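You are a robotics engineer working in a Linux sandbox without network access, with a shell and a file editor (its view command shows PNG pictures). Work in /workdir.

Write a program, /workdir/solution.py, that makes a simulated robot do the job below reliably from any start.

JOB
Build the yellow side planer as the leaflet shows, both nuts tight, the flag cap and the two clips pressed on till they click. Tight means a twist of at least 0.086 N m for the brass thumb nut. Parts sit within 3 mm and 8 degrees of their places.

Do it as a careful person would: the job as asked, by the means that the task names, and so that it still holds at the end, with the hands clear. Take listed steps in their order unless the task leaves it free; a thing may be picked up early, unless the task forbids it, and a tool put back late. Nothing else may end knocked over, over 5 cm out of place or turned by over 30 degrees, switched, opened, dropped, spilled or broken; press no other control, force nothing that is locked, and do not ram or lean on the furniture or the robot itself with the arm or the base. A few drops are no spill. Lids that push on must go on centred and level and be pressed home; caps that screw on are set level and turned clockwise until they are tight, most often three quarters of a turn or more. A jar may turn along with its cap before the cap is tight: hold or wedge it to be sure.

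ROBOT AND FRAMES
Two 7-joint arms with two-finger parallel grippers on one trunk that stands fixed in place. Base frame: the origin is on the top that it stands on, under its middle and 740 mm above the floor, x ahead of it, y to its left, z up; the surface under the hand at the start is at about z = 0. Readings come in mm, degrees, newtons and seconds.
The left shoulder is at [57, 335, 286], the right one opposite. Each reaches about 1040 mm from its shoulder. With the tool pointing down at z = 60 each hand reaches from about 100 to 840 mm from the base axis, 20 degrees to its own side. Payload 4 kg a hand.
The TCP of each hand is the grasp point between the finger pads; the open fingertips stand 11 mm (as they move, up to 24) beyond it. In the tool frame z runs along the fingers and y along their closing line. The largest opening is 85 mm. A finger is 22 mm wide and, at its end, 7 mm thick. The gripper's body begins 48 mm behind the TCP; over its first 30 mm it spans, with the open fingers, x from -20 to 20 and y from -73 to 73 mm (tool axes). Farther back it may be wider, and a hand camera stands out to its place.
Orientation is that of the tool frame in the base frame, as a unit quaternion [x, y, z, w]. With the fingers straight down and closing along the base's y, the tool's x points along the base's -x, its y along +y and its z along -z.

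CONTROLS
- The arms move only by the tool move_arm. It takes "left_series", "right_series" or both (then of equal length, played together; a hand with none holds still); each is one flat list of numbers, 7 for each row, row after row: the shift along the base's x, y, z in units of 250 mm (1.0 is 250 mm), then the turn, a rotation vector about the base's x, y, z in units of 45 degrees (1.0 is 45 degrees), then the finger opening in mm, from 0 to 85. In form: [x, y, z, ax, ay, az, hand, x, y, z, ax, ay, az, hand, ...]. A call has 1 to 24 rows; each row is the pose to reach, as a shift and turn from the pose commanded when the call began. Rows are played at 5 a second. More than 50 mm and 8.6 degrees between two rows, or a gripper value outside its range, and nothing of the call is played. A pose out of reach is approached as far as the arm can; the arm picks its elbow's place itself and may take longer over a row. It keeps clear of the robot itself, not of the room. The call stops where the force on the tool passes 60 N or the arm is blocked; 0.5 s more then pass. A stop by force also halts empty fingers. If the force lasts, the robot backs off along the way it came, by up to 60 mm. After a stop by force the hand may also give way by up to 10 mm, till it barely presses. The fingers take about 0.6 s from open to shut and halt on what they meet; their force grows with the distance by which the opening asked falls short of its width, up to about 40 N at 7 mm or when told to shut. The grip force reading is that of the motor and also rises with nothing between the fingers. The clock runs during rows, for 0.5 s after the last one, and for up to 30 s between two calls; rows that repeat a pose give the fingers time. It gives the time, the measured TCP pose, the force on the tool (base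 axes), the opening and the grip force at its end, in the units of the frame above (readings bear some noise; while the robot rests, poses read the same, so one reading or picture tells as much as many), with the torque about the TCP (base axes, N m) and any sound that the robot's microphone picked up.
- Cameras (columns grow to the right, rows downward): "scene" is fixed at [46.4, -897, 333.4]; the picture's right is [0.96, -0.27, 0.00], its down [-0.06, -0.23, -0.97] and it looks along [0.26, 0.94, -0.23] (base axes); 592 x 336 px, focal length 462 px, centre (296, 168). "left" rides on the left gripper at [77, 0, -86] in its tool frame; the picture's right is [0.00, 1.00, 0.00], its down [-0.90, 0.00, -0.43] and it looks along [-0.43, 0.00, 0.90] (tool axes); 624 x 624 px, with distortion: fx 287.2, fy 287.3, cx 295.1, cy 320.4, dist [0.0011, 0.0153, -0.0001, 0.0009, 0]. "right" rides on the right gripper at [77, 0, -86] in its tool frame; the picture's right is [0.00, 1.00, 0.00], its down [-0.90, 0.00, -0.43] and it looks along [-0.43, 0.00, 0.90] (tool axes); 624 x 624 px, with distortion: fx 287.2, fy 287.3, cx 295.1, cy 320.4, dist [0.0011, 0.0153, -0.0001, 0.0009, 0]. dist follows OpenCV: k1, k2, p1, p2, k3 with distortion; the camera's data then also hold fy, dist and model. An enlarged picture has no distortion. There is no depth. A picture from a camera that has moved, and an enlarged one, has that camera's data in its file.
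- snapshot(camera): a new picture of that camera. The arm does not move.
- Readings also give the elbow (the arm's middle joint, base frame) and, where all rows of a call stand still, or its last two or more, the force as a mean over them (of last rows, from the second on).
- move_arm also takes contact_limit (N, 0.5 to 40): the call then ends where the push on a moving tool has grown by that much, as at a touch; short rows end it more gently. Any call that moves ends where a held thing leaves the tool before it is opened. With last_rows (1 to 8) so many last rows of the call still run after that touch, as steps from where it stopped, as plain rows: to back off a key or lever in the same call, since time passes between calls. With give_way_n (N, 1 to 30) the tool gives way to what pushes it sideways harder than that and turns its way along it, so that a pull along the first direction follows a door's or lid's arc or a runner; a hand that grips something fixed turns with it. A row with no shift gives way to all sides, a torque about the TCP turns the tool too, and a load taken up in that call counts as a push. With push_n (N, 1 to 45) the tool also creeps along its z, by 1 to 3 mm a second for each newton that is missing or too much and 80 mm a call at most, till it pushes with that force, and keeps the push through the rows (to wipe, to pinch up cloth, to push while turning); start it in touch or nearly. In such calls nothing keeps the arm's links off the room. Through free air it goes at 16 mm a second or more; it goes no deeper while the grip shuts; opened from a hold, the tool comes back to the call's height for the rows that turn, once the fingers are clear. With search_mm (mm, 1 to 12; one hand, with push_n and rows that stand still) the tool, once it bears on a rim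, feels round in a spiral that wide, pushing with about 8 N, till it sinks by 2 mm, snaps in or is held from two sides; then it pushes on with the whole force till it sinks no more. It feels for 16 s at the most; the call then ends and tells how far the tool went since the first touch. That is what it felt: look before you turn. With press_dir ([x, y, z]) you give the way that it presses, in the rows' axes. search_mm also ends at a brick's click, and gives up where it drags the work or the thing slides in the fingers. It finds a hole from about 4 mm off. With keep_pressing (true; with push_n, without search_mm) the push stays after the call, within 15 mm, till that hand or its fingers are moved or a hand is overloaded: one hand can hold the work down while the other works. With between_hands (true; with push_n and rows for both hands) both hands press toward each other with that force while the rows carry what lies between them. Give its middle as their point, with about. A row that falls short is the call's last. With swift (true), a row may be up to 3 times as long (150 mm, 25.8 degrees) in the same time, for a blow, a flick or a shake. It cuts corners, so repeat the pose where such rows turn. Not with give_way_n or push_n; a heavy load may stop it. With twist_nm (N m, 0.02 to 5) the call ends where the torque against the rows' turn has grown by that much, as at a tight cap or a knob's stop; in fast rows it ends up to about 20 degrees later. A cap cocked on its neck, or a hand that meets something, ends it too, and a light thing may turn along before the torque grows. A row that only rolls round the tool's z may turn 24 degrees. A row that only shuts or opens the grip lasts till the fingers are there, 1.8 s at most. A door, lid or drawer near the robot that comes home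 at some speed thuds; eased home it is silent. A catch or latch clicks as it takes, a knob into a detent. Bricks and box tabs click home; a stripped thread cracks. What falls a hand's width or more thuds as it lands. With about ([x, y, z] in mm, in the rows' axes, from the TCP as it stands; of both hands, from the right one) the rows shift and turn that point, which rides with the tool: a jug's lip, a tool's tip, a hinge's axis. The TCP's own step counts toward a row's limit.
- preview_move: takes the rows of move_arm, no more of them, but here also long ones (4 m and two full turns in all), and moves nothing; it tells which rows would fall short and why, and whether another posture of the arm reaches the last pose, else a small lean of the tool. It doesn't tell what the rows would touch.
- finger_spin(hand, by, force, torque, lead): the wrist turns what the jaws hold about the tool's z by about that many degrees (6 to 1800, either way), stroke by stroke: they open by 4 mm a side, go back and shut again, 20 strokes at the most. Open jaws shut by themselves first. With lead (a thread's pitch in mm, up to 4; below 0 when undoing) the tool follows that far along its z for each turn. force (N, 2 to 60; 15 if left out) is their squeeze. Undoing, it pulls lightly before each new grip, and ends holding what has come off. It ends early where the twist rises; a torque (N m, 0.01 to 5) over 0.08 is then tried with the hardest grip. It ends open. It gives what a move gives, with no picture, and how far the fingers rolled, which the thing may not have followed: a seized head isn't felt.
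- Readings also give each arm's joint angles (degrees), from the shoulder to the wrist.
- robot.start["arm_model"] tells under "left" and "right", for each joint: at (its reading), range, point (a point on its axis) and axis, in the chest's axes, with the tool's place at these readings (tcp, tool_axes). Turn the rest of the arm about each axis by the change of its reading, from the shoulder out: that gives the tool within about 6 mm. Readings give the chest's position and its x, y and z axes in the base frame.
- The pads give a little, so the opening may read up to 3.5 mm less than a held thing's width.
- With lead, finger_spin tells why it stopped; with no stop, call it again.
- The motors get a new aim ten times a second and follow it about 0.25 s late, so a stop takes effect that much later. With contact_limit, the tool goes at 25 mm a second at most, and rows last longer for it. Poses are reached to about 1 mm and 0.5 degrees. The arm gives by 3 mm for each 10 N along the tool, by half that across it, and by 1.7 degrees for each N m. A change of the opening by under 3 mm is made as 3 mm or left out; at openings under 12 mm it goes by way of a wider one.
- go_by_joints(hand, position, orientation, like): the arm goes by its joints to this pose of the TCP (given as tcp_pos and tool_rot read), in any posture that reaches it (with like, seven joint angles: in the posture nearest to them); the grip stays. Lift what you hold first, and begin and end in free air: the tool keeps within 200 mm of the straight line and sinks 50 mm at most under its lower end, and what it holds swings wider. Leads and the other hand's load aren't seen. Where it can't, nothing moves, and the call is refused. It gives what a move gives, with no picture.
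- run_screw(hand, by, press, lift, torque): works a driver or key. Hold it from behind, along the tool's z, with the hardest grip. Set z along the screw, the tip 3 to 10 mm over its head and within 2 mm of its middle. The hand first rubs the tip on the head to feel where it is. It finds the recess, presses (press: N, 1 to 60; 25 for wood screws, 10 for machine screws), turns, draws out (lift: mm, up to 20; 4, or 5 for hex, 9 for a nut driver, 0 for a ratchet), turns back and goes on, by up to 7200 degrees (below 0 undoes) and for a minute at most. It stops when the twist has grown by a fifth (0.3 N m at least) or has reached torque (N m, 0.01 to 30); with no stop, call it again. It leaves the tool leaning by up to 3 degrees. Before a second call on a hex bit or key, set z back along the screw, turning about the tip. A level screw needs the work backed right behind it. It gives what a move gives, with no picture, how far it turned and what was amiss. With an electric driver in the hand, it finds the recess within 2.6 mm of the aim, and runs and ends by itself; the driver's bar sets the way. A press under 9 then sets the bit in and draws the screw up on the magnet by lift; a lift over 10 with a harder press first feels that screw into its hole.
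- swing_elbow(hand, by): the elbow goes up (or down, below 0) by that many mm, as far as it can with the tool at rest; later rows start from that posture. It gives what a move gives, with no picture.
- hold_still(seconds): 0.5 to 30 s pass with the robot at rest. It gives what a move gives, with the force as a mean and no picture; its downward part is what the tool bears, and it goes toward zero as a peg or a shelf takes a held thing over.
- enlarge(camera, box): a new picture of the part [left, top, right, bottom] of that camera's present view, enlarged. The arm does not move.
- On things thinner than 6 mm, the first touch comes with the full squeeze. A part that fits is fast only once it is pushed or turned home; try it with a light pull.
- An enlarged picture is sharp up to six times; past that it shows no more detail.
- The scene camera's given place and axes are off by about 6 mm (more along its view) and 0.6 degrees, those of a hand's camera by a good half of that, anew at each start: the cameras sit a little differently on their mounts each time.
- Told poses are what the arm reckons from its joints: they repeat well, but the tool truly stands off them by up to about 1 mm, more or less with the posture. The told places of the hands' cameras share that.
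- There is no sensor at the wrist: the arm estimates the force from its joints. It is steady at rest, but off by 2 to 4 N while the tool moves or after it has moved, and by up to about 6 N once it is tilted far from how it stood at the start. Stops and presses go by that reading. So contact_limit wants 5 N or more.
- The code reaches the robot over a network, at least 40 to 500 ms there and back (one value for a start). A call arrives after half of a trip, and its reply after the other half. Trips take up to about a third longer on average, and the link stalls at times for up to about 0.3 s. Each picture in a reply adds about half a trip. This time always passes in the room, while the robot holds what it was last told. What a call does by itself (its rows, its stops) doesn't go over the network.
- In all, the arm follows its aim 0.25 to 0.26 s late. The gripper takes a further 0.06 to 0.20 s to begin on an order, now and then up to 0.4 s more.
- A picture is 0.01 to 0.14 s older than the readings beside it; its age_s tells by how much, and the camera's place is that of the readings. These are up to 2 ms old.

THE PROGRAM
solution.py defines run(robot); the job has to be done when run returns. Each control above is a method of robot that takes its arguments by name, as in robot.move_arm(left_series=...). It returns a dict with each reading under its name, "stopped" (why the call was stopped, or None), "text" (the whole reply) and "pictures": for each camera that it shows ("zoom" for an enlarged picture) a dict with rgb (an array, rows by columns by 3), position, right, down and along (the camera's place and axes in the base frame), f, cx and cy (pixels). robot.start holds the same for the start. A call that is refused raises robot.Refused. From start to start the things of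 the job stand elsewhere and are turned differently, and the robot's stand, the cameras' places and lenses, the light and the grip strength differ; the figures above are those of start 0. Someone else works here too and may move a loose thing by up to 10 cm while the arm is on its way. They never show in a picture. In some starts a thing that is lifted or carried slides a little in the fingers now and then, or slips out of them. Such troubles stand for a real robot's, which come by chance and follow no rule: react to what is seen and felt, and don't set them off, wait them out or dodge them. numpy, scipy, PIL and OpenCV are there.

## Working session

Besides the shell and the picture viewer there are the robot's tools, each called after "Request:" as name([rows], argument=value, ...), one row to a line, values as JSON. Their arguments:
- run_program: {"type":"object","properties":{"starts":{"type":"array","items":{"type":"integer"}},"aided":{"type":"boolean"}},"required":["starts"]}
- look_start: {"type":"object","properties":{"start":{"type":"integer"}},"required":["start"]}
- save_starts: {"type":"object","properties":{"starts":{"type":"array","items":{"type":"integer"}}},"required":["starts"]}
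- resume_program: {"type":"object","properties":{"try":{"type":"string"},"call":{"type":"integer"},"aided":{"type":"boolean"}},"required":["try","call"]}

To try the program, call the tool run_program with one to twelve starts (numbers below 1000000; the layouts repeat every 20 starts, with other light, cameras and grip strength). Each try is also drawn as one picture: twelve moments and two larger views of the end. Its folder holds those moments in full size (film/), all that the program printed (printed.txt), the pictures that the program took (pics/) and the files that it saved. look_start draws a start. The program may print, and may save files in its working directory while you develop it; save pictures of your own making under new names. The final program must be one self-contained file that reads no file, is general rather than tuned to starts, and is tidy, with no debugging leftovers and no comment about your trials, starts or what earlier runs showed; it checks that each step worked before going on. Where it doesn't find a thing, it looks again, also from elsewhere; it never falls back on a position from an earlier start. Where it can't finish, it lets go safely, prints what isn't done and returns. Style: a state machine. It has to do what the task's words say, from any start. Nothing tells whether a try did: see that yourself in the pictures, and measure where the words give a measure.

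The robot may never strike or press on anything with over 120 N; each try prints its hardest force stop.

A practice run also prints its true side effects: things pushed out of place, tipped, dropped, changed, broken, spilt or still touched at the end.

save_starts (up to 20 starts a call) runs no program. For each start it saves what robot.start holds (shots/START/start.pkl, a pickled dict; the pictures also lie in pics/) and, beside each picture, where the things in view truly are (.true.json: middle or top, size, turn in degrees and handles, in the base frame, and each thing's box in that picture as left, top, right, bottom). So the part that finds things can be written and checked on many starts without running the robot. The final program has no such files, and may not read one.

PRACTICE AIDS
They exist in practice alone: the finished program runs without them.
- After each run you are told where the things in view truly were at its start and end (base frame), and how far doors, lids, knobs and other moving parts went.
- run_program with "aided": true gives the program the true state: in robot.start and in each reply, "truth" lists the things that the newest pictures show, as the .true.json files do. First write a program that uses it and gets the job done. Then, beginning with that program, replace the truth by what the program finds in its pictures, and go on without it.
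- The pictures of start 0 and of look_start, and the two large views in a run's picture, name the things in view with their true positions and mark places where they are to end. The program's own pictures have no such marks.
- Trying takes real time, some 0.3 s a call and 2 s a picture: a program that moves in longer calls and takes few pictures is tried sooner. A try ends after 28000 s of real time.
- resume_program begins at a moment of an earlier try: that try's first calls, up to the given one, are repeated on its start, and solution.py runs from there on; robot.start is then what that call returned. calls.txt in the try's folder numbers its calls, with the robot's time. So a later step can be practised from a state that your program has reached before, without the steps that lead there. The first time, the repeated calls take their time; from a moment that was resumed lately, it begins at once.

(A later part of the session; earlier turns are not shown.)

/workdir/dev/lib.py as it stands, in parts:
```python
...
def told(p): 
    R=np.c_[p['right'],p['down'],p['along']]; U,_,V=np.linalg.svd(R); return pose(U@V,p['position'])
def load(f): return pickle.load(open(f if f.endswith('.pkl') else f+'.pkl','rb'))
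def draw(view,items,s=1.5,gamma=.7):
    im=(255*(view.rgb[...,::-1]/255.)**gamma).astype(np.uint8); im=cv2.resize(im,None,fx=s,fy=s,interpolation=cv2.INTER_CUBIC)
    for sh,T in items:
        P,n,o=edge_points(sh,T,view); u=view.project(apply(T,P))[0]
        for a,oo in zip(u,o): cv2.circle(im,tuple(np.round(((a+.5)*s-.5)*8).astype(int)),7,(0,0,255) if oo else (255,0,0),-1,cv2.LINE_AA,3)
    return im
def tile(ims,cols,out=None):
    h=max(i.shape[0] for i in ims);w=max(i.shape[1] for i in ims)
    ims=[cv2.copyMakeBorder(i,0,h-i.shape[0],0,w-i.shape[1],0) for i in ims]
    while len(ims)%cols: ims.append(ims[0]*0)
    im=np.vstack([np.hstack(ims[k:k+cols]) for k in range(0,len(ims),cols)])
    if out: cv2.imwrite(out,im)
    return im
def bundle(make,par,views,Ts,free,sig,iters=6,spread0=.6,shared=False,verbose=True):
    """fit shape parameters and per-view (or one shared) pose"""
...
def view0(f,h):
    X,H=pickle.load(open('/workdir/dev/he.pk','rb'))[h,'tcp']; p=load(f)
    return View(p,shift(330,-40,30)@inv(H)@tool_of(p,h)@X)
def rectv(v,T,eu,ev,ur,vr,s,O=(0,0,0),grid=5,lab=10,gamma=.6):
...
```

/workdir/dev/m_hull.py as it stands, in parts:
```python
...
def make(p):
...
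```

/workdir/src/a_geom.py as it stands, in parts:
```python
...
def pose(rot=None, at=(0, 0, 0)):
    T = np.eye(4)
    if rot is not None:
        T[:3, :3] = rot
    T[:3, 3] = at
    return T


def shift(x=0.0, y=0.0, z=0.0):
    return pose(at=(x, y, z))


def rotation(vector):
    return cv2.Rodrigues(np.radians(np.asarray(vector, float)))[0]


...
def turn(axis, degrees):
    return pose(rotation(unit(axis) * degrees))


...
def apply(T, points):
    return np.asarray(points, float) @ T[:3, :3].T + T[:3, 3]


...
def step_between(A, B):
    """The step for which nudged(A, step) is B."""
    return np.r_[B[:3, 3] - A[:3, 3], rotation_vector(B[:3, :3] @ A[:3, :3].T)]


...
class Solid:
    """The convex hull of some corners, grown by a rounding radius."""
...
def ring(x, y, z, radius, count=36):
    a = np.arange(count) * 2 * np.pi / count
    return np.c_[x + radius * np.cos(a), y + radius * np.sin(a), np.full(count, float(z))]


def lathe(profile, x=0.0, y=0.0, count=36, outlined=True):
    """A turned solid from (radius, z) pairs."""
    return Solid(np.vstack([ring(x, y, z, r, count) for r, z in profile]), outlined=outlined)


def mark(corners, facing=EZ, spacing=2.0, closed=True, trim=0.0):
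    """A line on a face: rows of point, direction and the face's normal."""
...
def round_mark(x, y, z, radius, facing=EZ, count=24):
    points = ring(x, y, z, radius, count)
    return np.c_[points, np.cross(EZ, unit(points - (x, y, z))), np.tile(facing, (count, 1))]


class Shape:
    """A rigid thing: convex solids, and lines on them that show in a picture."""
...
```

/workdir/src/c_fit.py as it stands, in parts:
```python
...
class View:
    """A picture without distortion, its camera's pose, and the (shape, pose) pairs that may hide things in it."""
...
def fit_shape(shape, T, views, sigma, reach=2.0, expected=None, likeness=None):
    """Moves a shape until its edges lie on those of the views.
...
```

View /workdir/v/a.png

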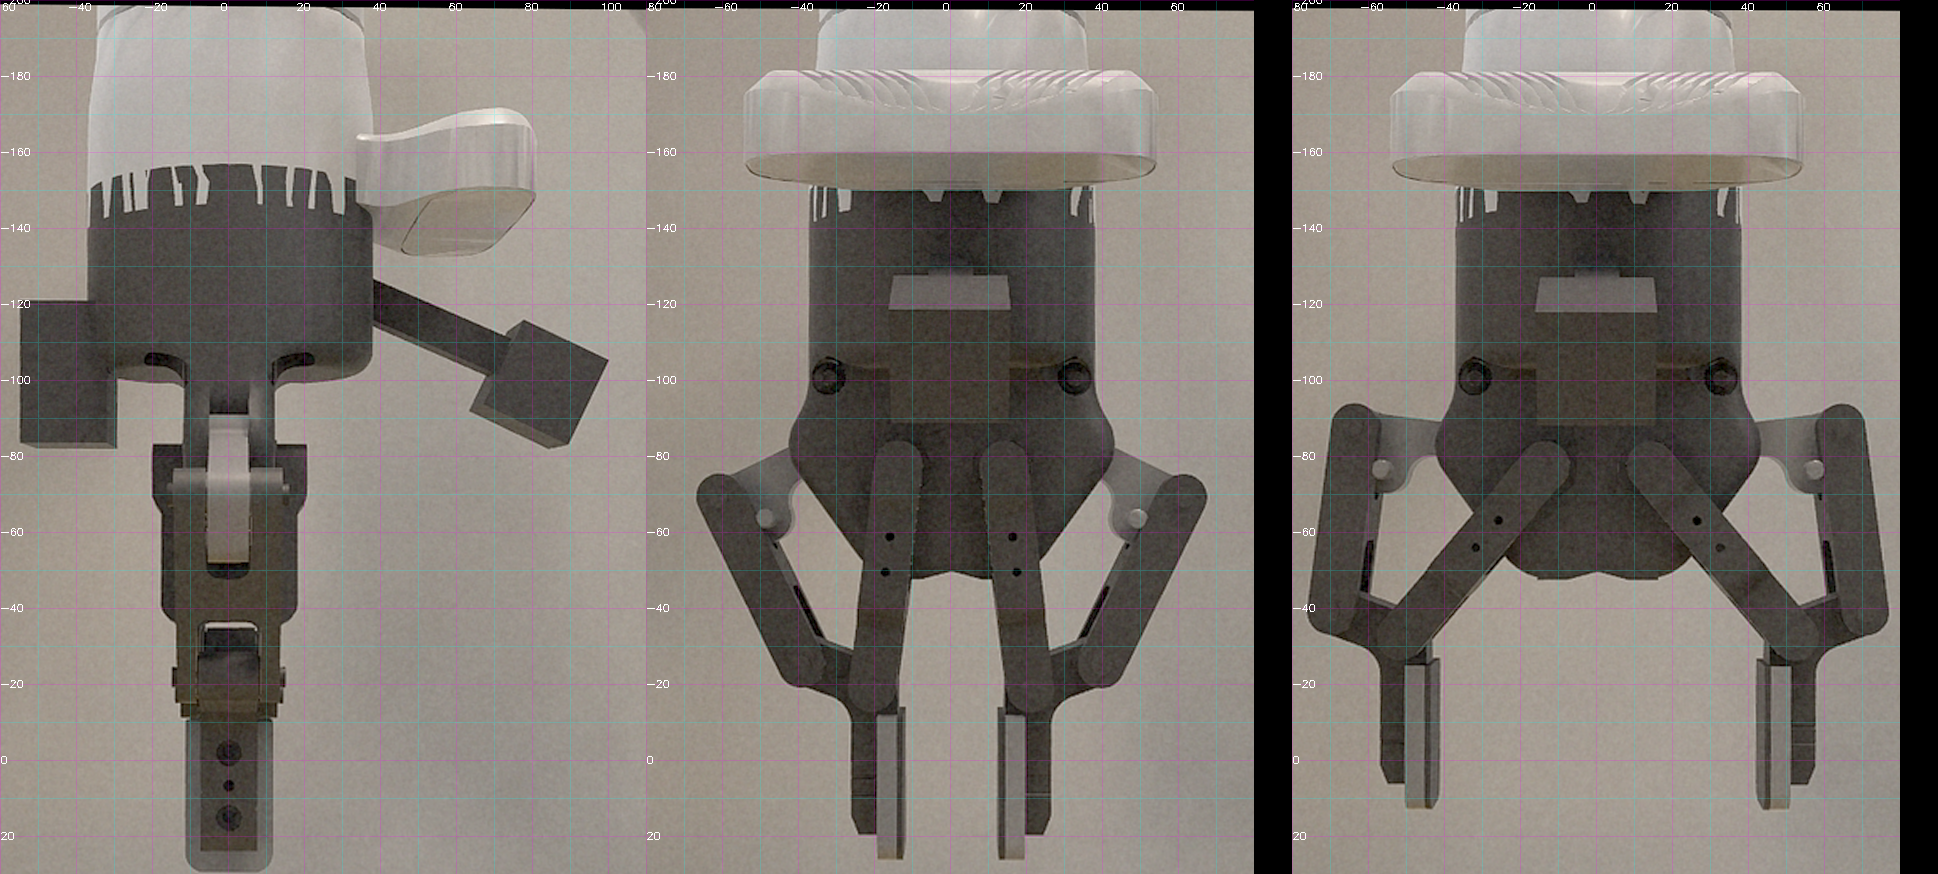

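```bash
cd /workdir; cat > dev/m_fin.py <<'EOF'
from lib import *
def grip(g,p):
    tip=p['t0']+np.sqrt(57.15**2-(g/2-p['c'])**2)-43.3; h=g/2+p['dg']; S=[]
    a=np.radians(np.linspace(0,90,7)); r=p['r']; w=p['w']
    prof=[(s*(w-r+r*np.cos(t)),tip-r+r*np.sin(t)) for s in(-1,1) for t in a]+[(s*w,tip-37.5) for s in(-1,1)]
    for s in(-1,1):
        S.append(Solid([(x+p['x'],s*y+p['y'],z) for x,z in prof for y in(h,h+p['th'])]))
        S.append(box((-7.5,7.5),(s*(h+6),s*(h+14)),(tip-40,tip-5.5),outlined=False))
        S.append(box((-15,15),(s*(h),s*(h+20)),(tip-55,tip-35),outlined=False))
    return Shape(S)
par=dict(t0=11,c=5.2,dg=0,r=4.5,w=11,th=7,x=0,y=0)
he=pickle.load(open('dev/he.pk','rb'))
ims=[]
for h,fs in(('left',[f'finL{g}' for g in(85,70,55,40,25,14)]+['calL0','calL1']),('right',['calR0','calR1','calR3'])):
    for f in fs:
        p=load('runs/004_start0/'+f); g=p['state'][h+'_grip_width']; v=View(p,he[h,'tcp'][0])
        r=fit_shape(grip(g,par),np.eye(4),[v],[2,2,2,.05,.05,.3],1.5)
        print(f,g,step_between(np.eye(4),r.pose),round(r.support,2),r.count)
        q,T=bundle(lambda q:grip(g,q),par,[v],[r.pose],['dg','r','th'],[.01,2,2,.01,.01,.3]); print('   ',T[0][:3,3])
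        if f in('finL85','finL25','calR0'): ims.append(draw(v,[(grip(g,par),r.pose)],2.4)[(150 if f[0]=='f' else 950):][:550])
tile(ims,1,'v/a.png')
EOF
python3 dev/m_fin.py
```

```text
finL85 85.2 [ 0.11  0.41  0.43  0.   -0.   -0.17] 0.9 128
{'dg': 0.03, 'r': 5.22, 'th': 6.48} rms 0.01891706138108648
    [0.11 0.37 0.69]
finL70 70.4 [-0.07  0.42  0.59  0.   -0.   -0.13] 0.91 117
{'dg': 0.02, 'r': 5.04, 'th': 6.55} rms 0.01877618840750313
    [-0.07  0.38  0.78]
finL55 55.2 [ 0.13  0.4  -0.02  0.   -0.   -0.15] 0.93 110
{'dg': 0.03, 'r': 5.18, 'th': 6.51} rms 0.014965330575201738
    [0.13 0.37 0.37]
finL40 40.3 [ 0.    0.39  0.02  0.   -0.   -0.12] 0.91 104
{'dg': 0.03, 'r': 5.07, 'th': 6.53} rms 0.01547038592870925
    [0.   0.37 0.39]
finL25 25.1 [ 0.74  0.4  -0.84  0.    0.    0.  ] 0.9 102
{'dg': 0.02, 'r': 4.69, 'th': 6.42} rms 0.050800939129446915
    [ 0.74  0.38 -0.8 ]
finL14 14.3 [ 0.05  0.39 -0.22  0.   -0.   -0.05] 0.91 99
{'dg': 0.01, 'r': 4.48, 'th': 6.54} rms 0.02763656965639979
    [ 0.05  0.37 -0.23]
calL0 85.2 [ 0.12  0.4   0.34  0.   -0.   -0.16] 0.91 103
{'dg': 0.04, 'r': 5.31, 'th': 6.49} rms 0.027877786940629663
    [0.12 0.36 0.69]
calL1 85.2 [ 0.03  0.43  0.48  0.   -0.   -0.17] 0.89 104
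{'dg': 0.03, 'r': 5.1, 'th': 6.54} rms 0.03719761259198661
    [0.03 0.39 0.73]
calR0 85.2 [ 0.08  0.22 -0.35  0.   -0.   -0.08] 0.92 94
{'dg': 0.04, 'r': 5.3, 'th': 6.52} rms 0.028182459314153245
    [ 0.08  0.17 -0.05]
calR1 85.2 [-0.    0.2  -0.32  0.   -0.   -0.11] 0.86 93
{'dg': 0.06, 'r': 5.06, 'th': 6.56} rms 0.029353969325613332
    [-0.    0.17 -0.01]
calR3 85.2 [ 0.01  0.19 -0.39  0.   -0.   -0.09] 0.91 88
{'dg': 0.06, 'r': 5.21, 'th': 6.55} rms 0.03462181761714567
    [ 0.01  0.18 -0.04]
```

View /workdir/v/a.png

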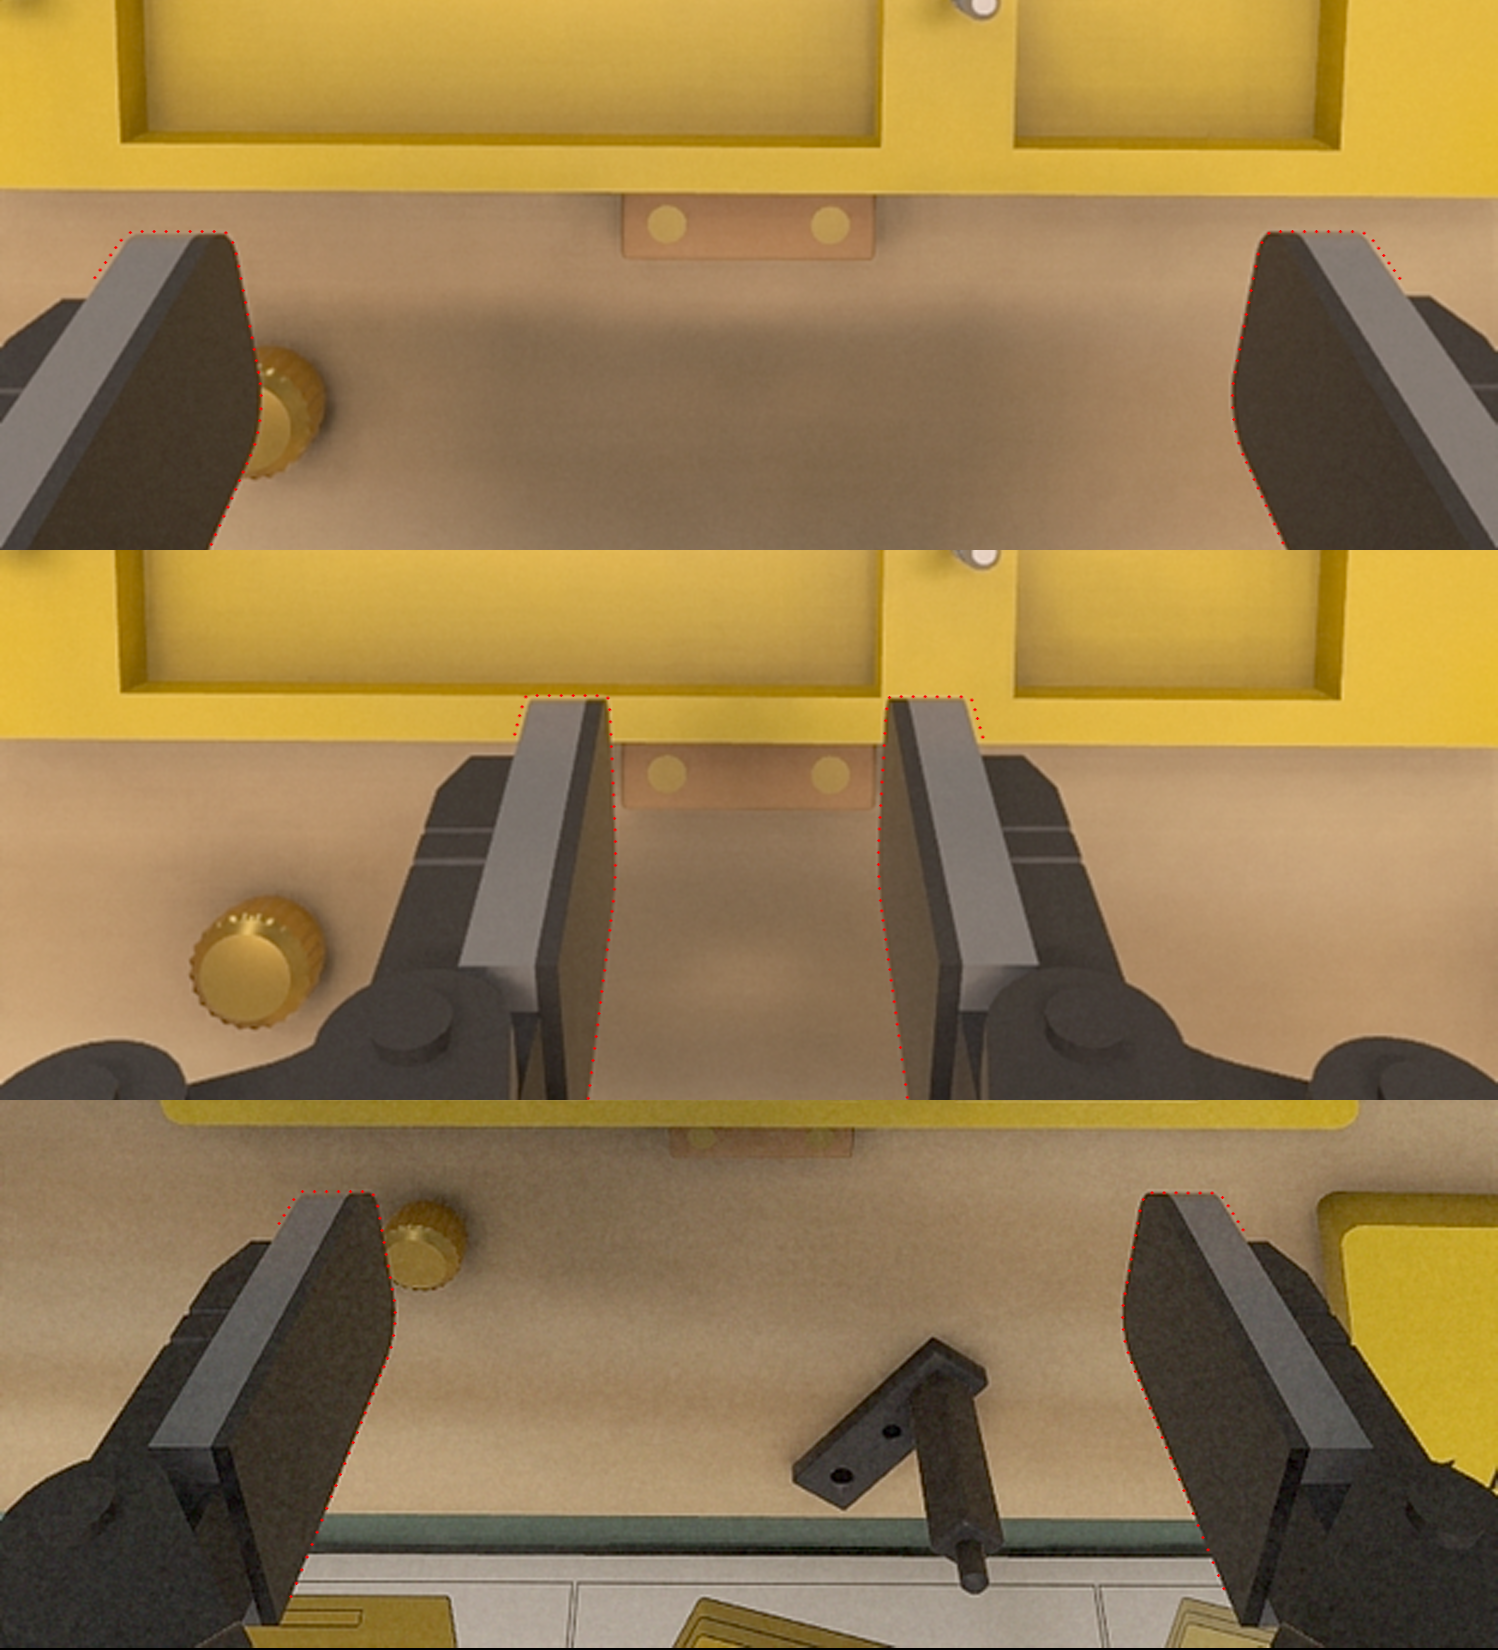

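```bash
cd /workdir; cat > dev/m_parts.py <<'EOF'
from lib import *
A='runs/003_start0/';B='runs/004_start0/'
ims=[]
def go(name,make,par,free,fs,T,sig=[2,2,.3,.3,.3,5],show=2):
    V=[view0(f,h) for f,h in fs]
    r=fit_shape(make(par),T,V,sig,2.5)
    print('==',name,r.pose[:3,3],round(r.support,2))
    Ts=[fit_shape(make(par),r.pose,[v],[.3,.3,.1,.05,.05,.2],1).pose for v in V]
    par,Ts=bundle(make,par,V,Ts,free,[.25,.25,.1,.1,.1,.2],iters=10,spread0=1.0)
    for v,T in list(zip(V,Ts))[-show:]: ims.append(draw(v,[(make(par),T)],.8,.5))
    return par
def brk(p):
    return Shape([box((-p['w'],p['w']),(p['y0'],p['y1']),(0,p['t']),p['r']),box((-p['pw'],p['pw']),(p['pc']-p['pl'],p['pc']+p['pl']),(1,p['h']),p['r2']),
      lathe([(p['pr'],p['h']-1),(p['pr'],p['top']-p['ch']),(p['pr']-p['ch'],p['top'])],0,p['pc'])],[round_mark(0,0,p['t'],p['h1']),round_mark(0,p['hy'],p['t'],p['h2'])])
par=dict(w=9,y0=-9,y1=48,t=4,r=.8,pw=6,pl=6,pc=38,h=49,r2=1.2,pr=3.2,top=59,ch=1,h1=3,h2=2.6,hy=20)
fr=['w','y0','y1','t','r','pw','pl','pc','h','r2','pr','top','ch','h1','h2','hy']
go('tow',brk,par,fr,[(A+'tow_top','right'),(A+'tow_obl','right'),(B+'tow_side','right'),(B+'tow_side2','right')],shift(472,-8,18)@turn(EZ,53)@shift(0,-19.5,0),show=3)
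par.update(y1=46,pc=36,h=21,top=31,hy=18)
go('tail',brk,par,fr,[(A+'tail_top','right'),(A+'tail_obl','right'),(B+'tail_side','right')],shift(494,-303,18)@turn(EZ,125)@shift(0,-18.5,0))
go('nut',lambda p:Shape([lathe([(p['r'],0),(p['r'],p['h1']),(p['r2'],p['h'])])]),dict(r=8.6,h1=11,r2=6.5,h=13),['r','h1','r2','h'],[(A+'nut_top','right'),(A+'nut_obl','right'),(B+'nut_side','right')],shift(413,-118,18))
go('slug',lambda p:Shape([lathe([(p['r']-p['c'],0),(p['r'],p['c']),(p['r'],p['h']-p['c']),(p['r']-p['c'],p['h'])])]),dict(r=7.5,c=1,h=18),['r','c','h'],[(B+'slug_obl','left')],shift(282,214,18),show=1)
go('foam',lambda p:Shape([box((-p['a'],p['a']),(-p['b'],p['b']),(0,p['h']),p['r'])]),dict(a=24.5,b=24.5,h=18,r=1.5),['a','b','r'],[(B+'foam_top','left'),(B+'foam_obl','left')],shift(335,300,18),show=1)
def clip(p):
    jaw=Solid([(sx*p['w'],sy*y,z) for sx in(-1,1) for sy in (-1,1) for y,z in((p['a0'],p['z0']),(p['a1'],p['z1']),(p['a2'],p['z2']))],.5)
    return Shape([lathe([(p['r']-p['c'],0),(p['r'],p['c']),(p['r'],p['h']-p['c']),(p['r']-p['c'],p['h'])]),jaw],[np.c_[apply(shift(p['px'],0,p['pz'])@turn(EY,90),ring(0,0,0,1.5,12)),np.cross(EX,apply(turn(EY,90),ring(0,0,0,1,12))),np.tile(EX,(12,1))]])
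par=dict(r=7.5,c=.8,h=12,w=6.5,a0=6.3,z0=12.5,a1=7,z1=25,a2=2.5,z2=41.5,px=7.6,pz=22)
Tl=lambda c,d:pose(np.c_[EZ,np.cross(d,EZ),d],c)@shift(0,0,-21)
go('red',clip,par,list(par),[(A+'red_top','right'),(A+'red_obl','right'),(A+'red_obl2','right')],Tl([214,-39,25.3],rotation(EZ*25)@EX),[2,2,.5,2,2,5],show=3)
go('blue',clip,par,list(par),[(A+'blue_top','right'),(A+'blue_obl','right')],Tl([284,-398,25.3],rotation(EZ*69)@EX),[2,2,.5,2,2,5],show=1)
def flag(p):
    return Shape([lathe([(p['r'],0),(p['r'],p['h']-.7),(p['r']-.7,p['h'])]),box((5,p['L']),(-p['w'],p['w']),(p['s0'],p['s1']),.7),box((p['f0'],p['L']),(-p['fw'],0),(p['z0'],p['z1']),.3)],[round_mark(0,0,p['h'],p['b'])])
par=dict(r=7,h=9,L=116,w=2,s0=2.5,s1=6.5,f0=81,fw=46,z0=3.5,z1=5.5,b=3.7)
go('flag',flag,par,list(par),[(A+'flagA_top','right'),(A+'flagA_obl','right'),(A+'flagB_top','right'),(A+'flagB_obl','right'),(B+'flag_side','right')],shift(396,-240,26.3)@turn(EZ,-90),[3,3,.3,.3,.3,1],show=3)
tile(ims,4,'v/a.png')
EOF
python3 dev/m_parts.py
```

```text
Traceback (most recent call last):
  File "/workdir/dev/m_parts.py", line 17, in <module>
    go('tow',brk,par,fr,[(A+'tow_top','right'),(A+'tow_obl','right'),(B+'tow_side','right'),(B+'tow_side2','right')],shift(472,-8,18)@turn(EZ,53)@shift(0,-19.5,0),show=3)
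    ~~^^^^^^^^^^^^^^^^^^^^^^^^^^^^^^^^^^^^^^^^^^^^^^^^^^^^^^^^^^^^^^^^^^^^^^^^^^^^^^^^^^^^^^^^^^^^^^^^^^^^^^^^^^^^^^^^^^^^^^^^^^^^^^^^^^^^^^^^^^^^^^^^^^^^^^^^^^^^^^^^^^^^
  File "/workdir/dev/m_parts.py", line 5, in go
    V=[view0(f,h) for f,h in fs]
       ~~~~~^^^^^
  File "/workdir/dev/lib.py", line 52, in view0
    return View(p,shift(330,-40,30)@inv(H)@tool_of(p,h)@X)
                                           ~~~~~~~^^^^^
  File "/workdir/dev/lib.py", line 49, in tool_of
    def tool_of(p,h): return pose(told(p)[:3,:3]@NOM[:3,:3].T,p['state'][h+'_tcp_pos'])
                                                              ~^^^^^^^^^
KeyError: 'state'
```

View /workdir/v/a.png

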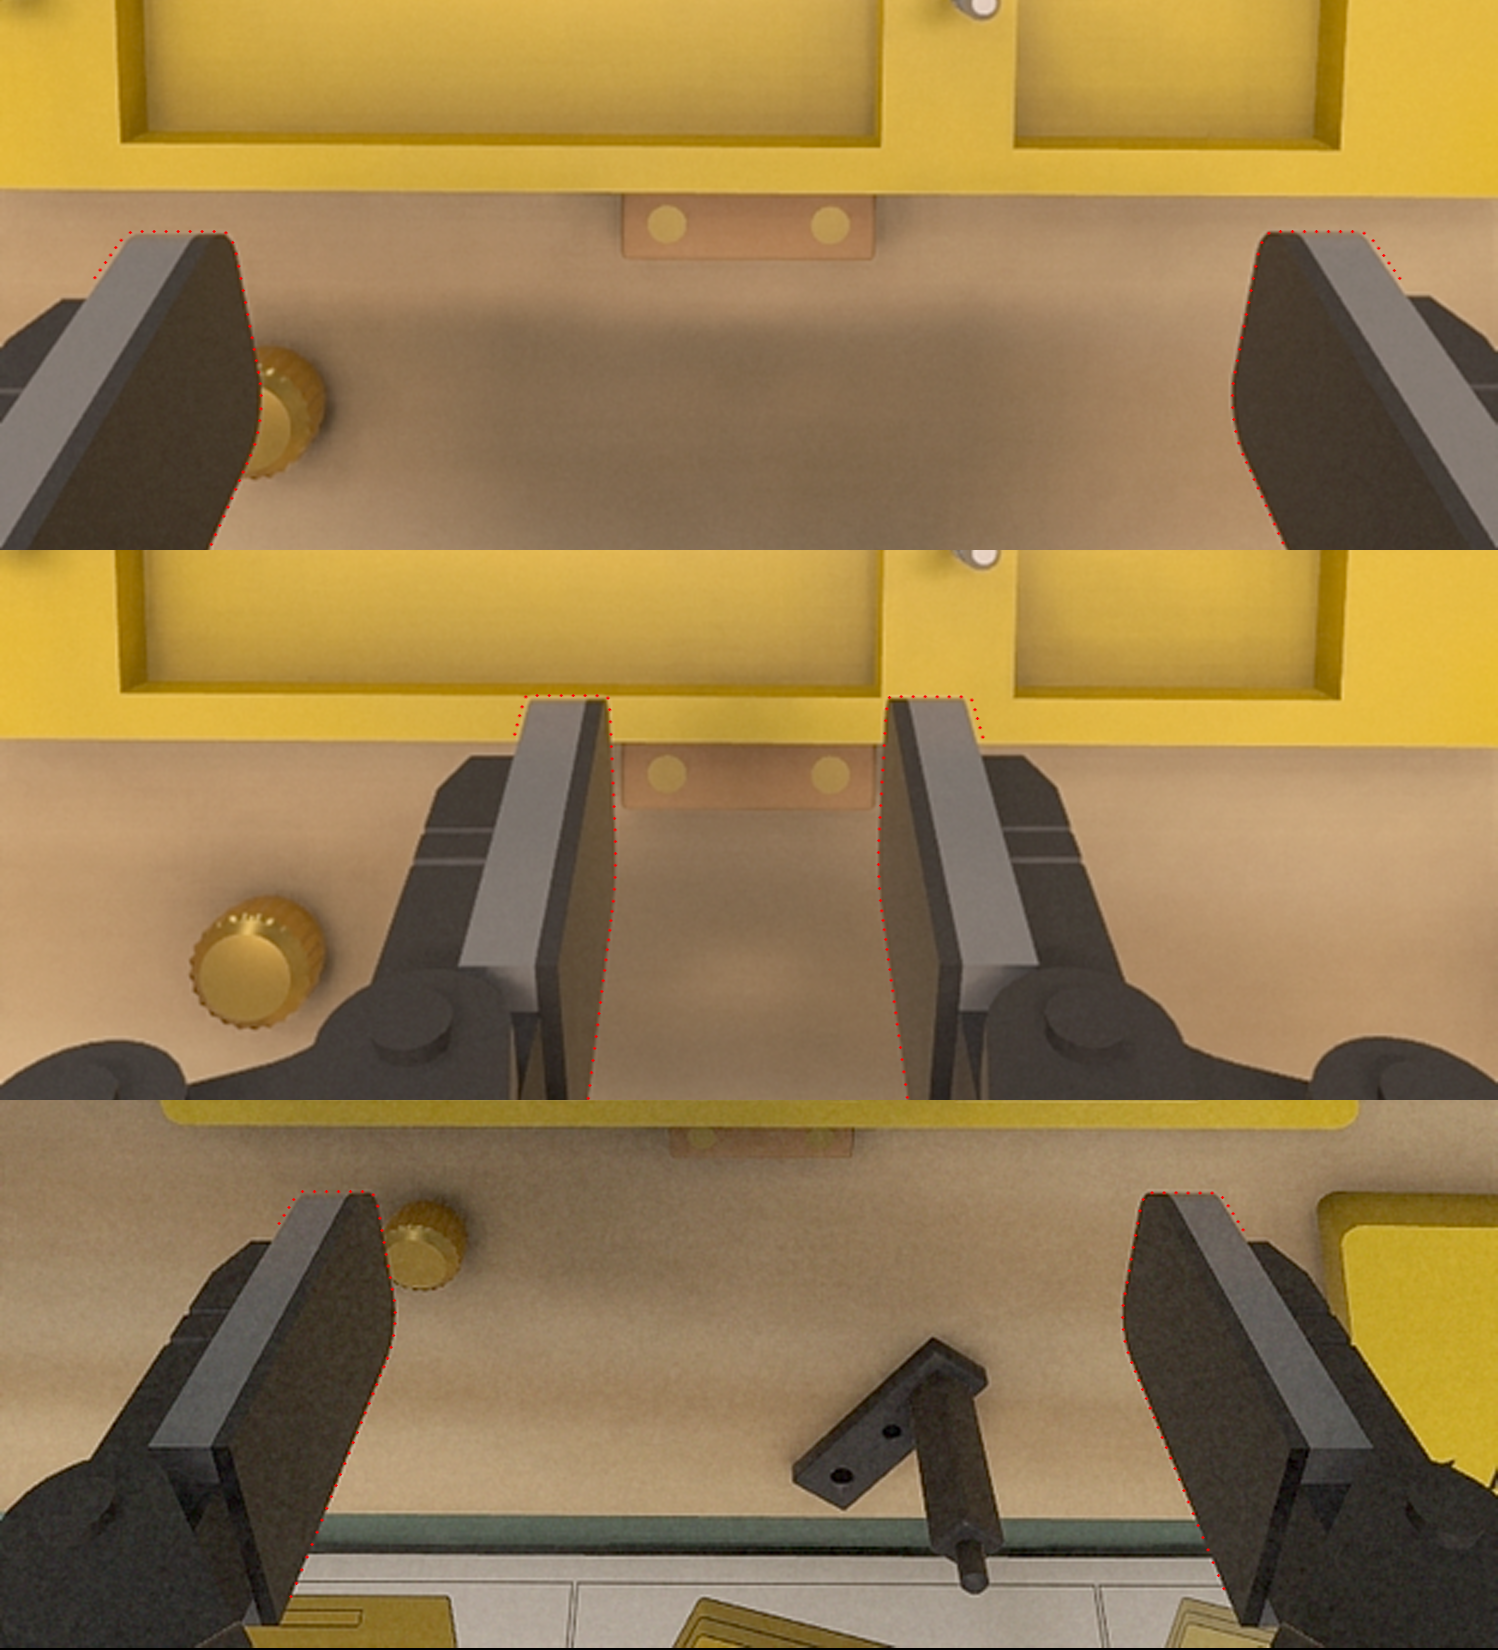

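```bash
cd /workdir; cat >> dev/lib.py <<'EOF'
def view0(f,h):
    X,H=pickle.load(open('/workdir/dev/he.pk','rb'))[h,'cam']; p=load(f)
    return View(p,shift(330,-40,30)@inv(H)@told(p)@X)
EOF
python3 dev/m_parts.py
```

```text
== tow [487.17 -19.01  17.72] 0.74
{'w': 8.92, 'y0': -9.75, 'y1': 46.64, 't': 4.65, 'r': -0.05, 'pw': 6.06, 'pl': 6.0, 'pc': 37.91, 'h': 49.19, 'r2': 1.78, 'pr': 2.94, 'top': 60.07, 'ch': 2.58, 'h1': 2.88, 'h2': 2.33, 'hy': 20.0} rms 0.06522382925952543
== tail [ 508.96 -293.     17.51] 0.75
{'w': 8.99, 'y0': -9.16, 'y1': 45.96, 't': 3.62, 'r': 0.26, 'pw': 5.88, 'pl': 5.86, 'pc': 36.54, 'h': 19.88, 'r2': 0.98, 'pr': 2.97, 'top': 29.49, 'ch': 1.42, 'h1': 2.73, 'h2': 2.58, 'hy': 18.53} rms 0.06405721888513052
== nut [ 412.44 -118.28   17.74] 0.73
{'r': 9.03, 'h1': 9.78, 'r2': 6.8, 'h': 11.53} rms 0.07687816860660801
== slug [281.46 214.06  17.97] 0.87
{'r': 7.37, 'c': 0.47, 'h': 17.82} rms 0.05629154936460406
== foam [335.67 299.52  17.09] 0.67
{'a': 24.41, 'b': 24.36, 'r': 1.72} rms 0.021848080985648693
== red [194.3  -48.01  24.85] 0.69
{'r': 7.94, 'c': 1.02, 'h': 11.29, 'w': 6.41, 'a0': 6.73, 'z0': 11.65, 'a1': 6.8, 'z1': 24.07, 'a2': 3.18, 'z2': 40.68, 'px': 7.29, 'pz': 20.84} rms 0.06300302282237975
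== blue [ 275.22 -417.85   25.25] 0.75
{'r': 7.83, 'c': 0.81, 'h': 10.9, 'w': 6.29, 'a0': 6.86, 'z0': 11.49, 'a1': 6.87, 'z1': 23.92, 'a2': 3.08, 'z2': 41.12, 'px': 7.26, 'pz': 20.83} rms 0.04587418486466652
== flag [ 394.85 -239.     25.79] 0.63
{'r': 7.22, 'h': 7.86, 'L': 114.75, 'w': 1.9, 's0': 2.03, 's1': 5.58, 'f0': 81.2, 'fw': 45.27, 'z0': 1.68, 'z1': 7.16, 'b': 3.94} rms 0.05017596220395517
```

View /workdir/v/a.png

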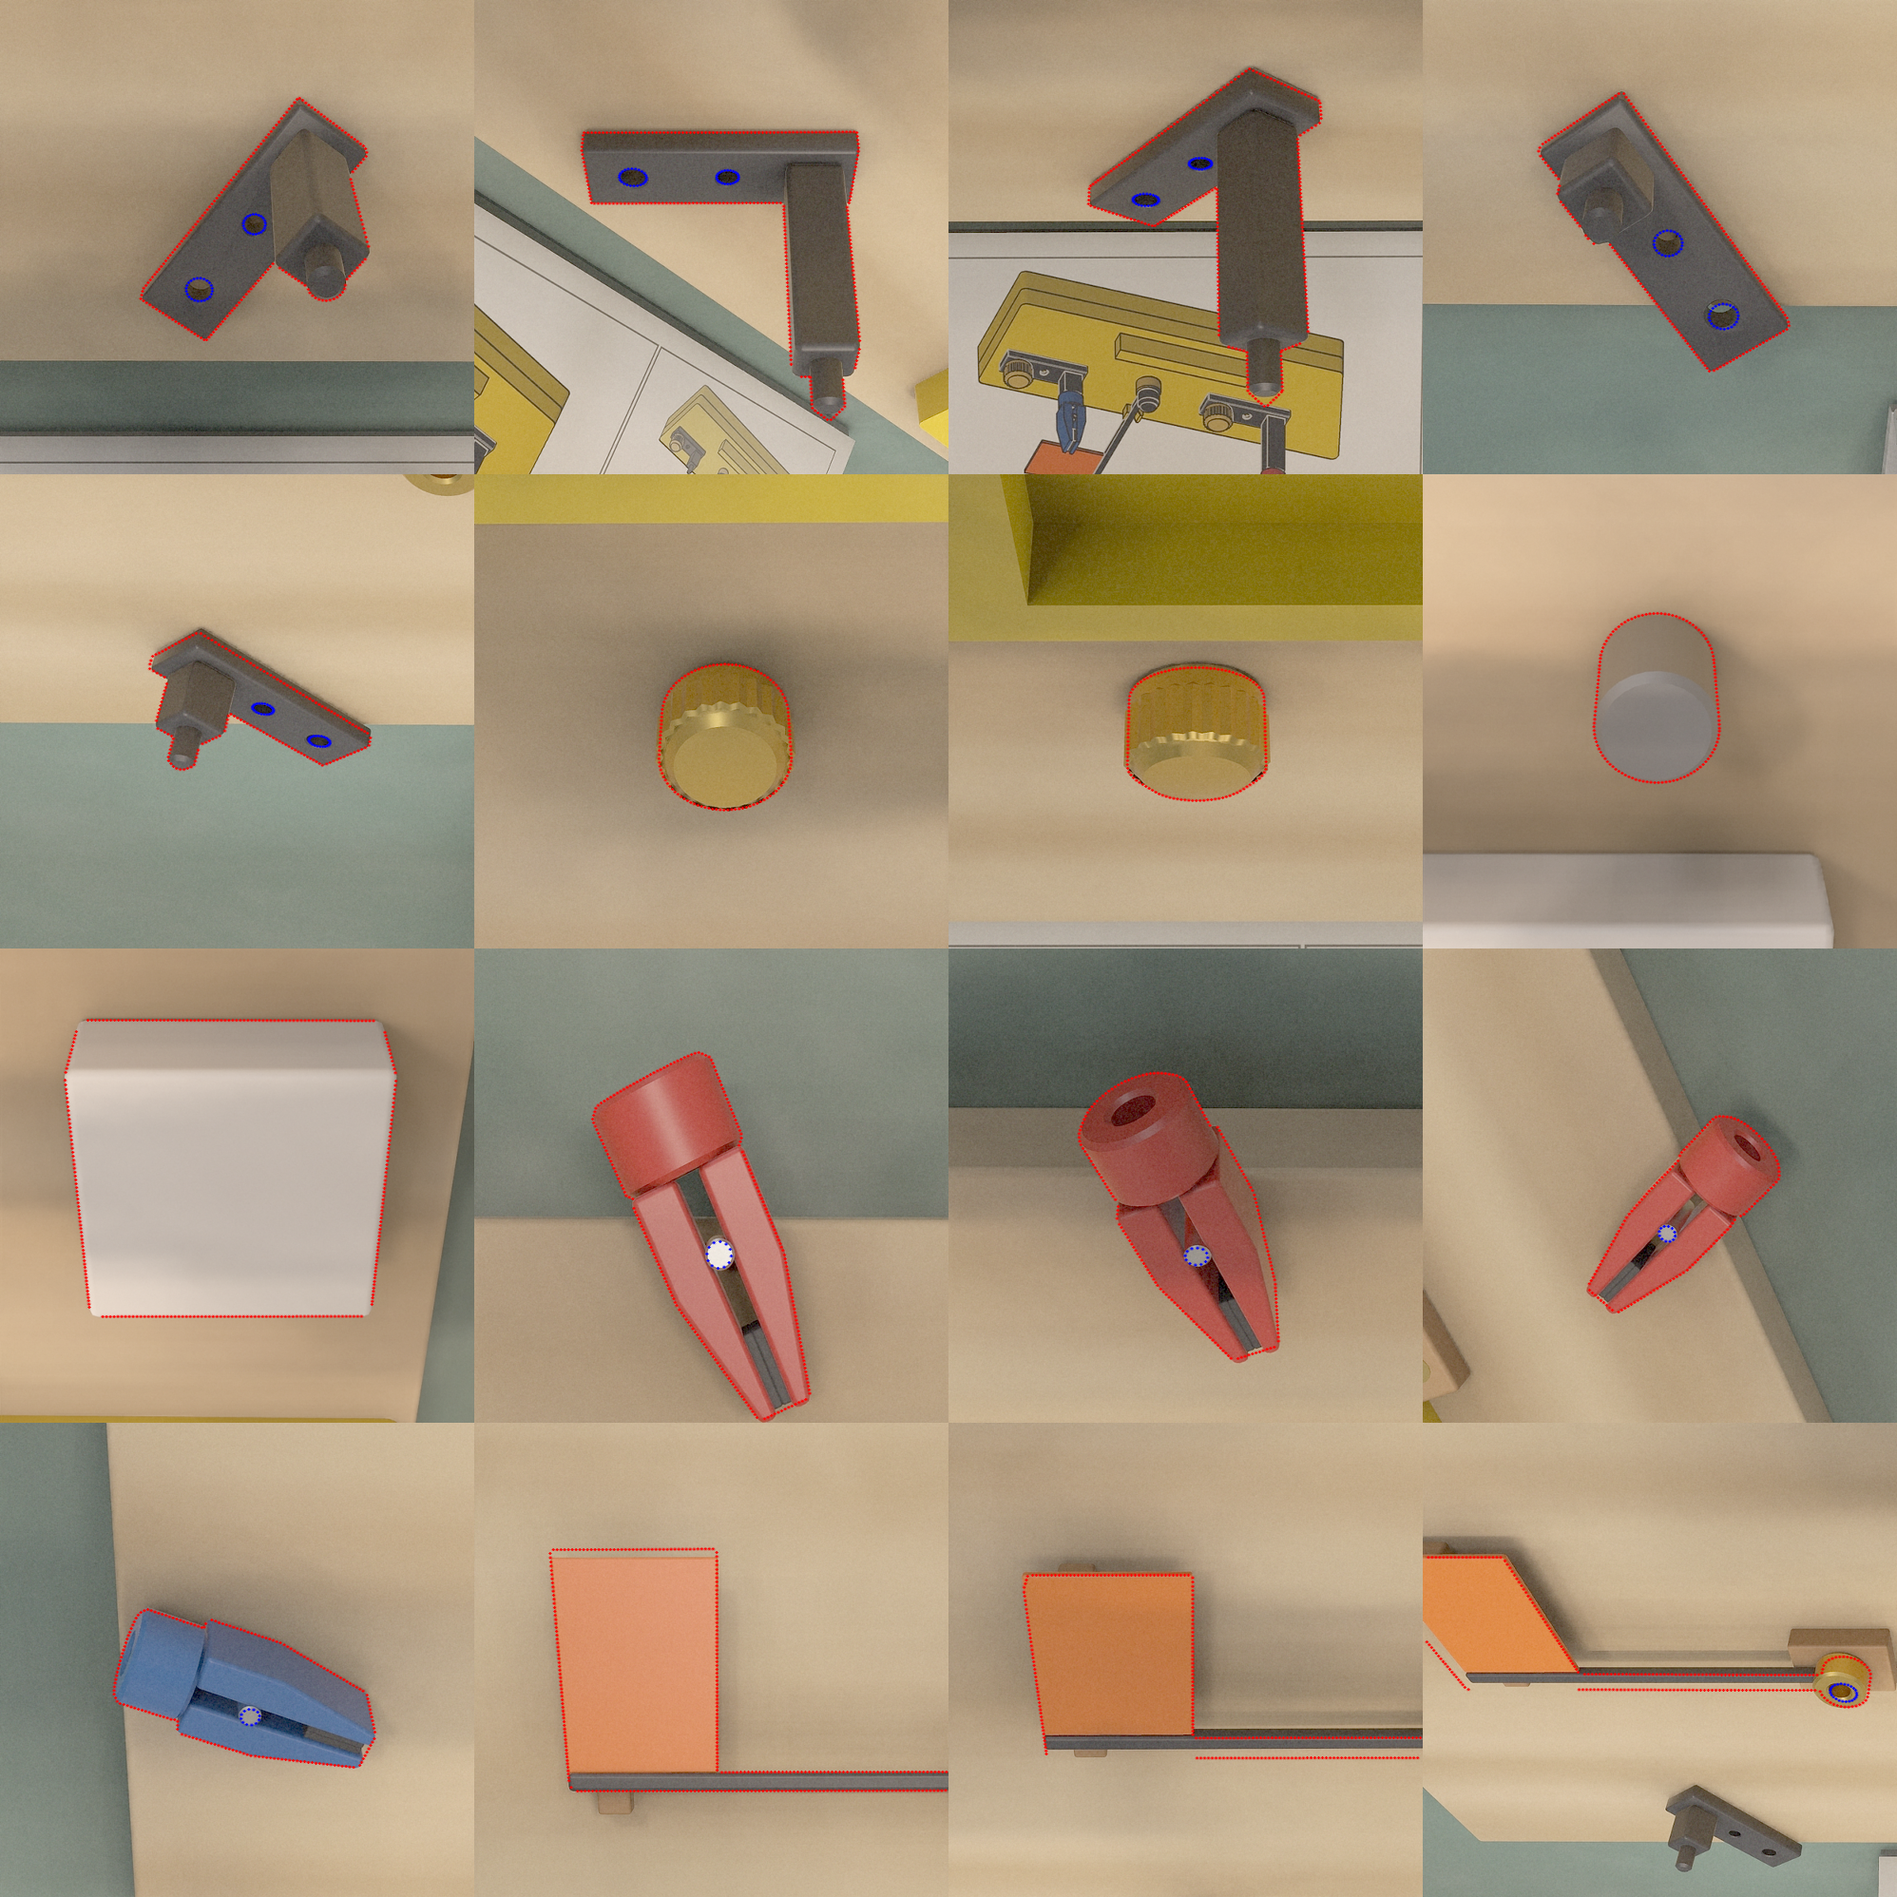

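```bash
cd /workdir; python3 - <<'EOF'
import re
s=open('dev/m_parts.py').read()
head=s[:s.index('par=dict(w=9')]
s2=head+'''
par=dict(w=9,y0=-10,y1=47,t=4.5,r=.8,pw=6,pl=6,pc=38,h=48.5,r2=1.2,pr=3,top=57.5,ch=1.2,h1=3,h2=2.6,hy=20)
go('tow',brk,par,['t','r','h','r2','top','h1','h2'],[(A+'tow_top','right'),(A+'tow_obl','right'),(B+'tow_side','right'),(B+'tow_side2','right')],shift(472,-8,18)@turn(EZ,53)@shift(0,-18.5,0),show=1)
par.update(y1=45,pc=36,h=20.5,top=29.5,hy=18)
go('tail',brk,par,['t','r','h','r2','top','h1','h2'],[(A+'tail_top','right'),(A+'tail_obl','right'),(B+'tail_side','right')],shift(494,-303,18)@turn(EZ,125)@shift(0,-17.5,0),show=1)
def flag(p):
    return Shape([lathe([(p['r'],0),(p['r'],p['h']-.7),(p['r']-.7,p['h'])]),box((5,p['L']),(-p['w'],p['w']),(p['s0'],p['s1']),.7),box((p['f0'],p['L']),(-p['fw'],0),(p['z0'],p['z1']),.3)],[round_mark(0,0,p['h'],p['b'])])
par=dict(r=7,h=8,L=115,w=2,s0=2,s1=6,f0=81,fw=46,z0=3,z1=5,b=3.9)
fs=[(A+'flagA_top','right'),(A+'flagA_obl','right'),(A+'flagB_top','right'),(A+'flagB_obl','right'),(B+'flag_side','right')]
best=max((fit_shape(flag(par),shift(395,-239,26)@turn(EZ,-90)@turn(EY,a)@turn(EX,b),[view0(*f) for f in fs],[3,3,1,3,3,2],2) for a in(0,1,2) for b in(-3,0,3)),key=lambda r:r.support)
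print(step_between(shift(395,-239,26)@turn(EZ,-90),best.pose),best.support)
go('flag',flag,par,list(par),fs,best.pose,[3,3,1,1,1,1],show=3)
out=[(-45,-125,0),(-45,95,0),(45,125,0),(45,-125,0)]
def cover(p):
    return Shape([lathe([(3,0),(3,10)],8,-20,outlined=False)],[mark(out,trim=6),round_mark(p['hx'],p['h0'],0,p['hr']),round_mark(p['hx'],p['h1'],0,p['hr']),round_mark(p['px'],p['py'],p['pz'],p['pr']),mark([(p['tx0'],p['ty0'],0),(p['tx1'],p['ty0'],0),((p['tx0']+p['tx1'])/2,p['ty1'],0)],spacing=1,trim=.5)])
par=dict(hx=13,h0=-108,h1=30,hr=3,px=8,py=-20,pz=18,pr=2.3,tx0=-34.5,tx1=-24,ty0=81,ty1=91.5)
fs=[(B+f,'left') for f in 'covA_top covA_obl covB_top covB_obl covC_top covC_obl cov_obl2 cov_obl3 cov_all'.split()]
T=max((fit_shape(cover(par),shift(448+d,211,30)@turn(EZ,a),[view0(*f) for f in fs],[3,3,1,.3,.3,2],3) for a in(178,179,180) for d in(-2,0,2)),key=lambda r:r.support).pose
print(step_between(shift(448,211,30)@turn(EZ,179),T))
go('cover',cover,par,list(par),fs,T,show=0)
tile(ims,5,'v/a.png')
v=view0(B+'cov_obl3','left');v2=view0(B+'cov_obl2','left');v3=view0(B+'covB_top','left');v4=view0(B+'covB_obl','left')
tile([rectv(v,T,EY,-EZ,(-32,-8),(-14,4),16,O=(41,0,0),grid=1,lab=2),rectv(v,T,EY,-EZ,(-32,-8),(-20,2),16,O=(8,0,0),grid=1,lab=2),rectv(v,T,EY,-EZ,(15,40),(-16,4),16,O=(-28,0,0),grid=1,lab=2),
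 rectv(v2,T,EX,-EZ,(-44,-20),(-16,4),16,O=(0,35,0),grid=1,lab=2),rectv(v2,T,EX,-EZ,(26,48),(-14,4),16,O=(0,-23,0),grid=1,lab=2),rectv(v3,T,EY,EX,(-32,-8),(28,46),16,O=(0,0,9),grid=1,lab=2),
 rectv(view0(B+'covC_obl','left'),T,EY,-EZ,(-102,-80),(-10,4),16,O=(13,0,0),grid=1,lab=2),rectv(view0(B+'stud_side','right'),shift(330,-40,30),EY,-EZ,(-120,-96),(-32,2),12,O=(13,0,0),grid=1,lab=2),
 rectv(view0(A+'cap_obl','right'),shift(152,-14,0),EX,-EZ,(-12,12),(-24,12),11,grid=1,lab=2,gamma=.4),rectv(view0(B+'covC_top','left'),T,EY,EX,(-70,-45),(-44,-22),16,O=(0,0,12),grid=1,lab=2)],5,'v/b.png')
'''
open('dev/m_parts2.py','w').write(s2)
EOF
python3 dev/m_parts2.py; python3 -c "
import cv2,numpy as np
a=cv2.imread('/workdir/v/a.png');b=cv2.imread('/workdir/v/b.png');a=cv2.resize(a,(b.shape[1],a.shape[0]*b.shape[1]//a.shape[1]));cv2.imwrite('/workdir/v/a.png',np.vstack([a,b]))"
```

```text
== tow [487.13 -19.05  17.5 ] 0.74
{'t': 4.72, 'r': 0.19, 'h': 49.1, 'r2': 1.67, 'top': 58.25, 'h1': 2.88, 'h2': 2.34} rms 0.0643604619400353
== tail [ 508.13 -293.58   17.44] 0.76
{'t': 4.07, 'r': 0.65, 'h': 20.4, 'r2': 1.6, 'top': 29.59, 'h1': 2.9, 'h2': 2.34} rms 0.050567258631325745
[-0.05 -0.94 -3.96  0.24  2.64 -0.  ] 0.7413682277752615
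== flag [ 395.01 -239.96   21.78] 0.76
{'r': 7.33, 'h': 7.5, 'L': 115.5, 'w': 1.89, 's0': 1.91, 's1': 5.72, 'f0': 80.7, 'fw': 45.08, 'z0': 1.0, 'z1': 3.95, 'b': 4.04} rms 0.05201123123781051
[ 0.53 -0.73 -1.39  0.05 -0.22 -0.07]
== cover [448.53 210.27  28.62] 0.84
{'hx': 13.06, 'h0': -107.83, 'h1': 29.96, 'hr': 2.92, 'px': 8.23, 'py': -19.74, 'pz': 17.54, 'pr': 2.75, 'tx0': -35.44, 'tx1': -24.81, 'ty0': 79.93, 'ty1': 90.85} rms 0.04985165428980045
```

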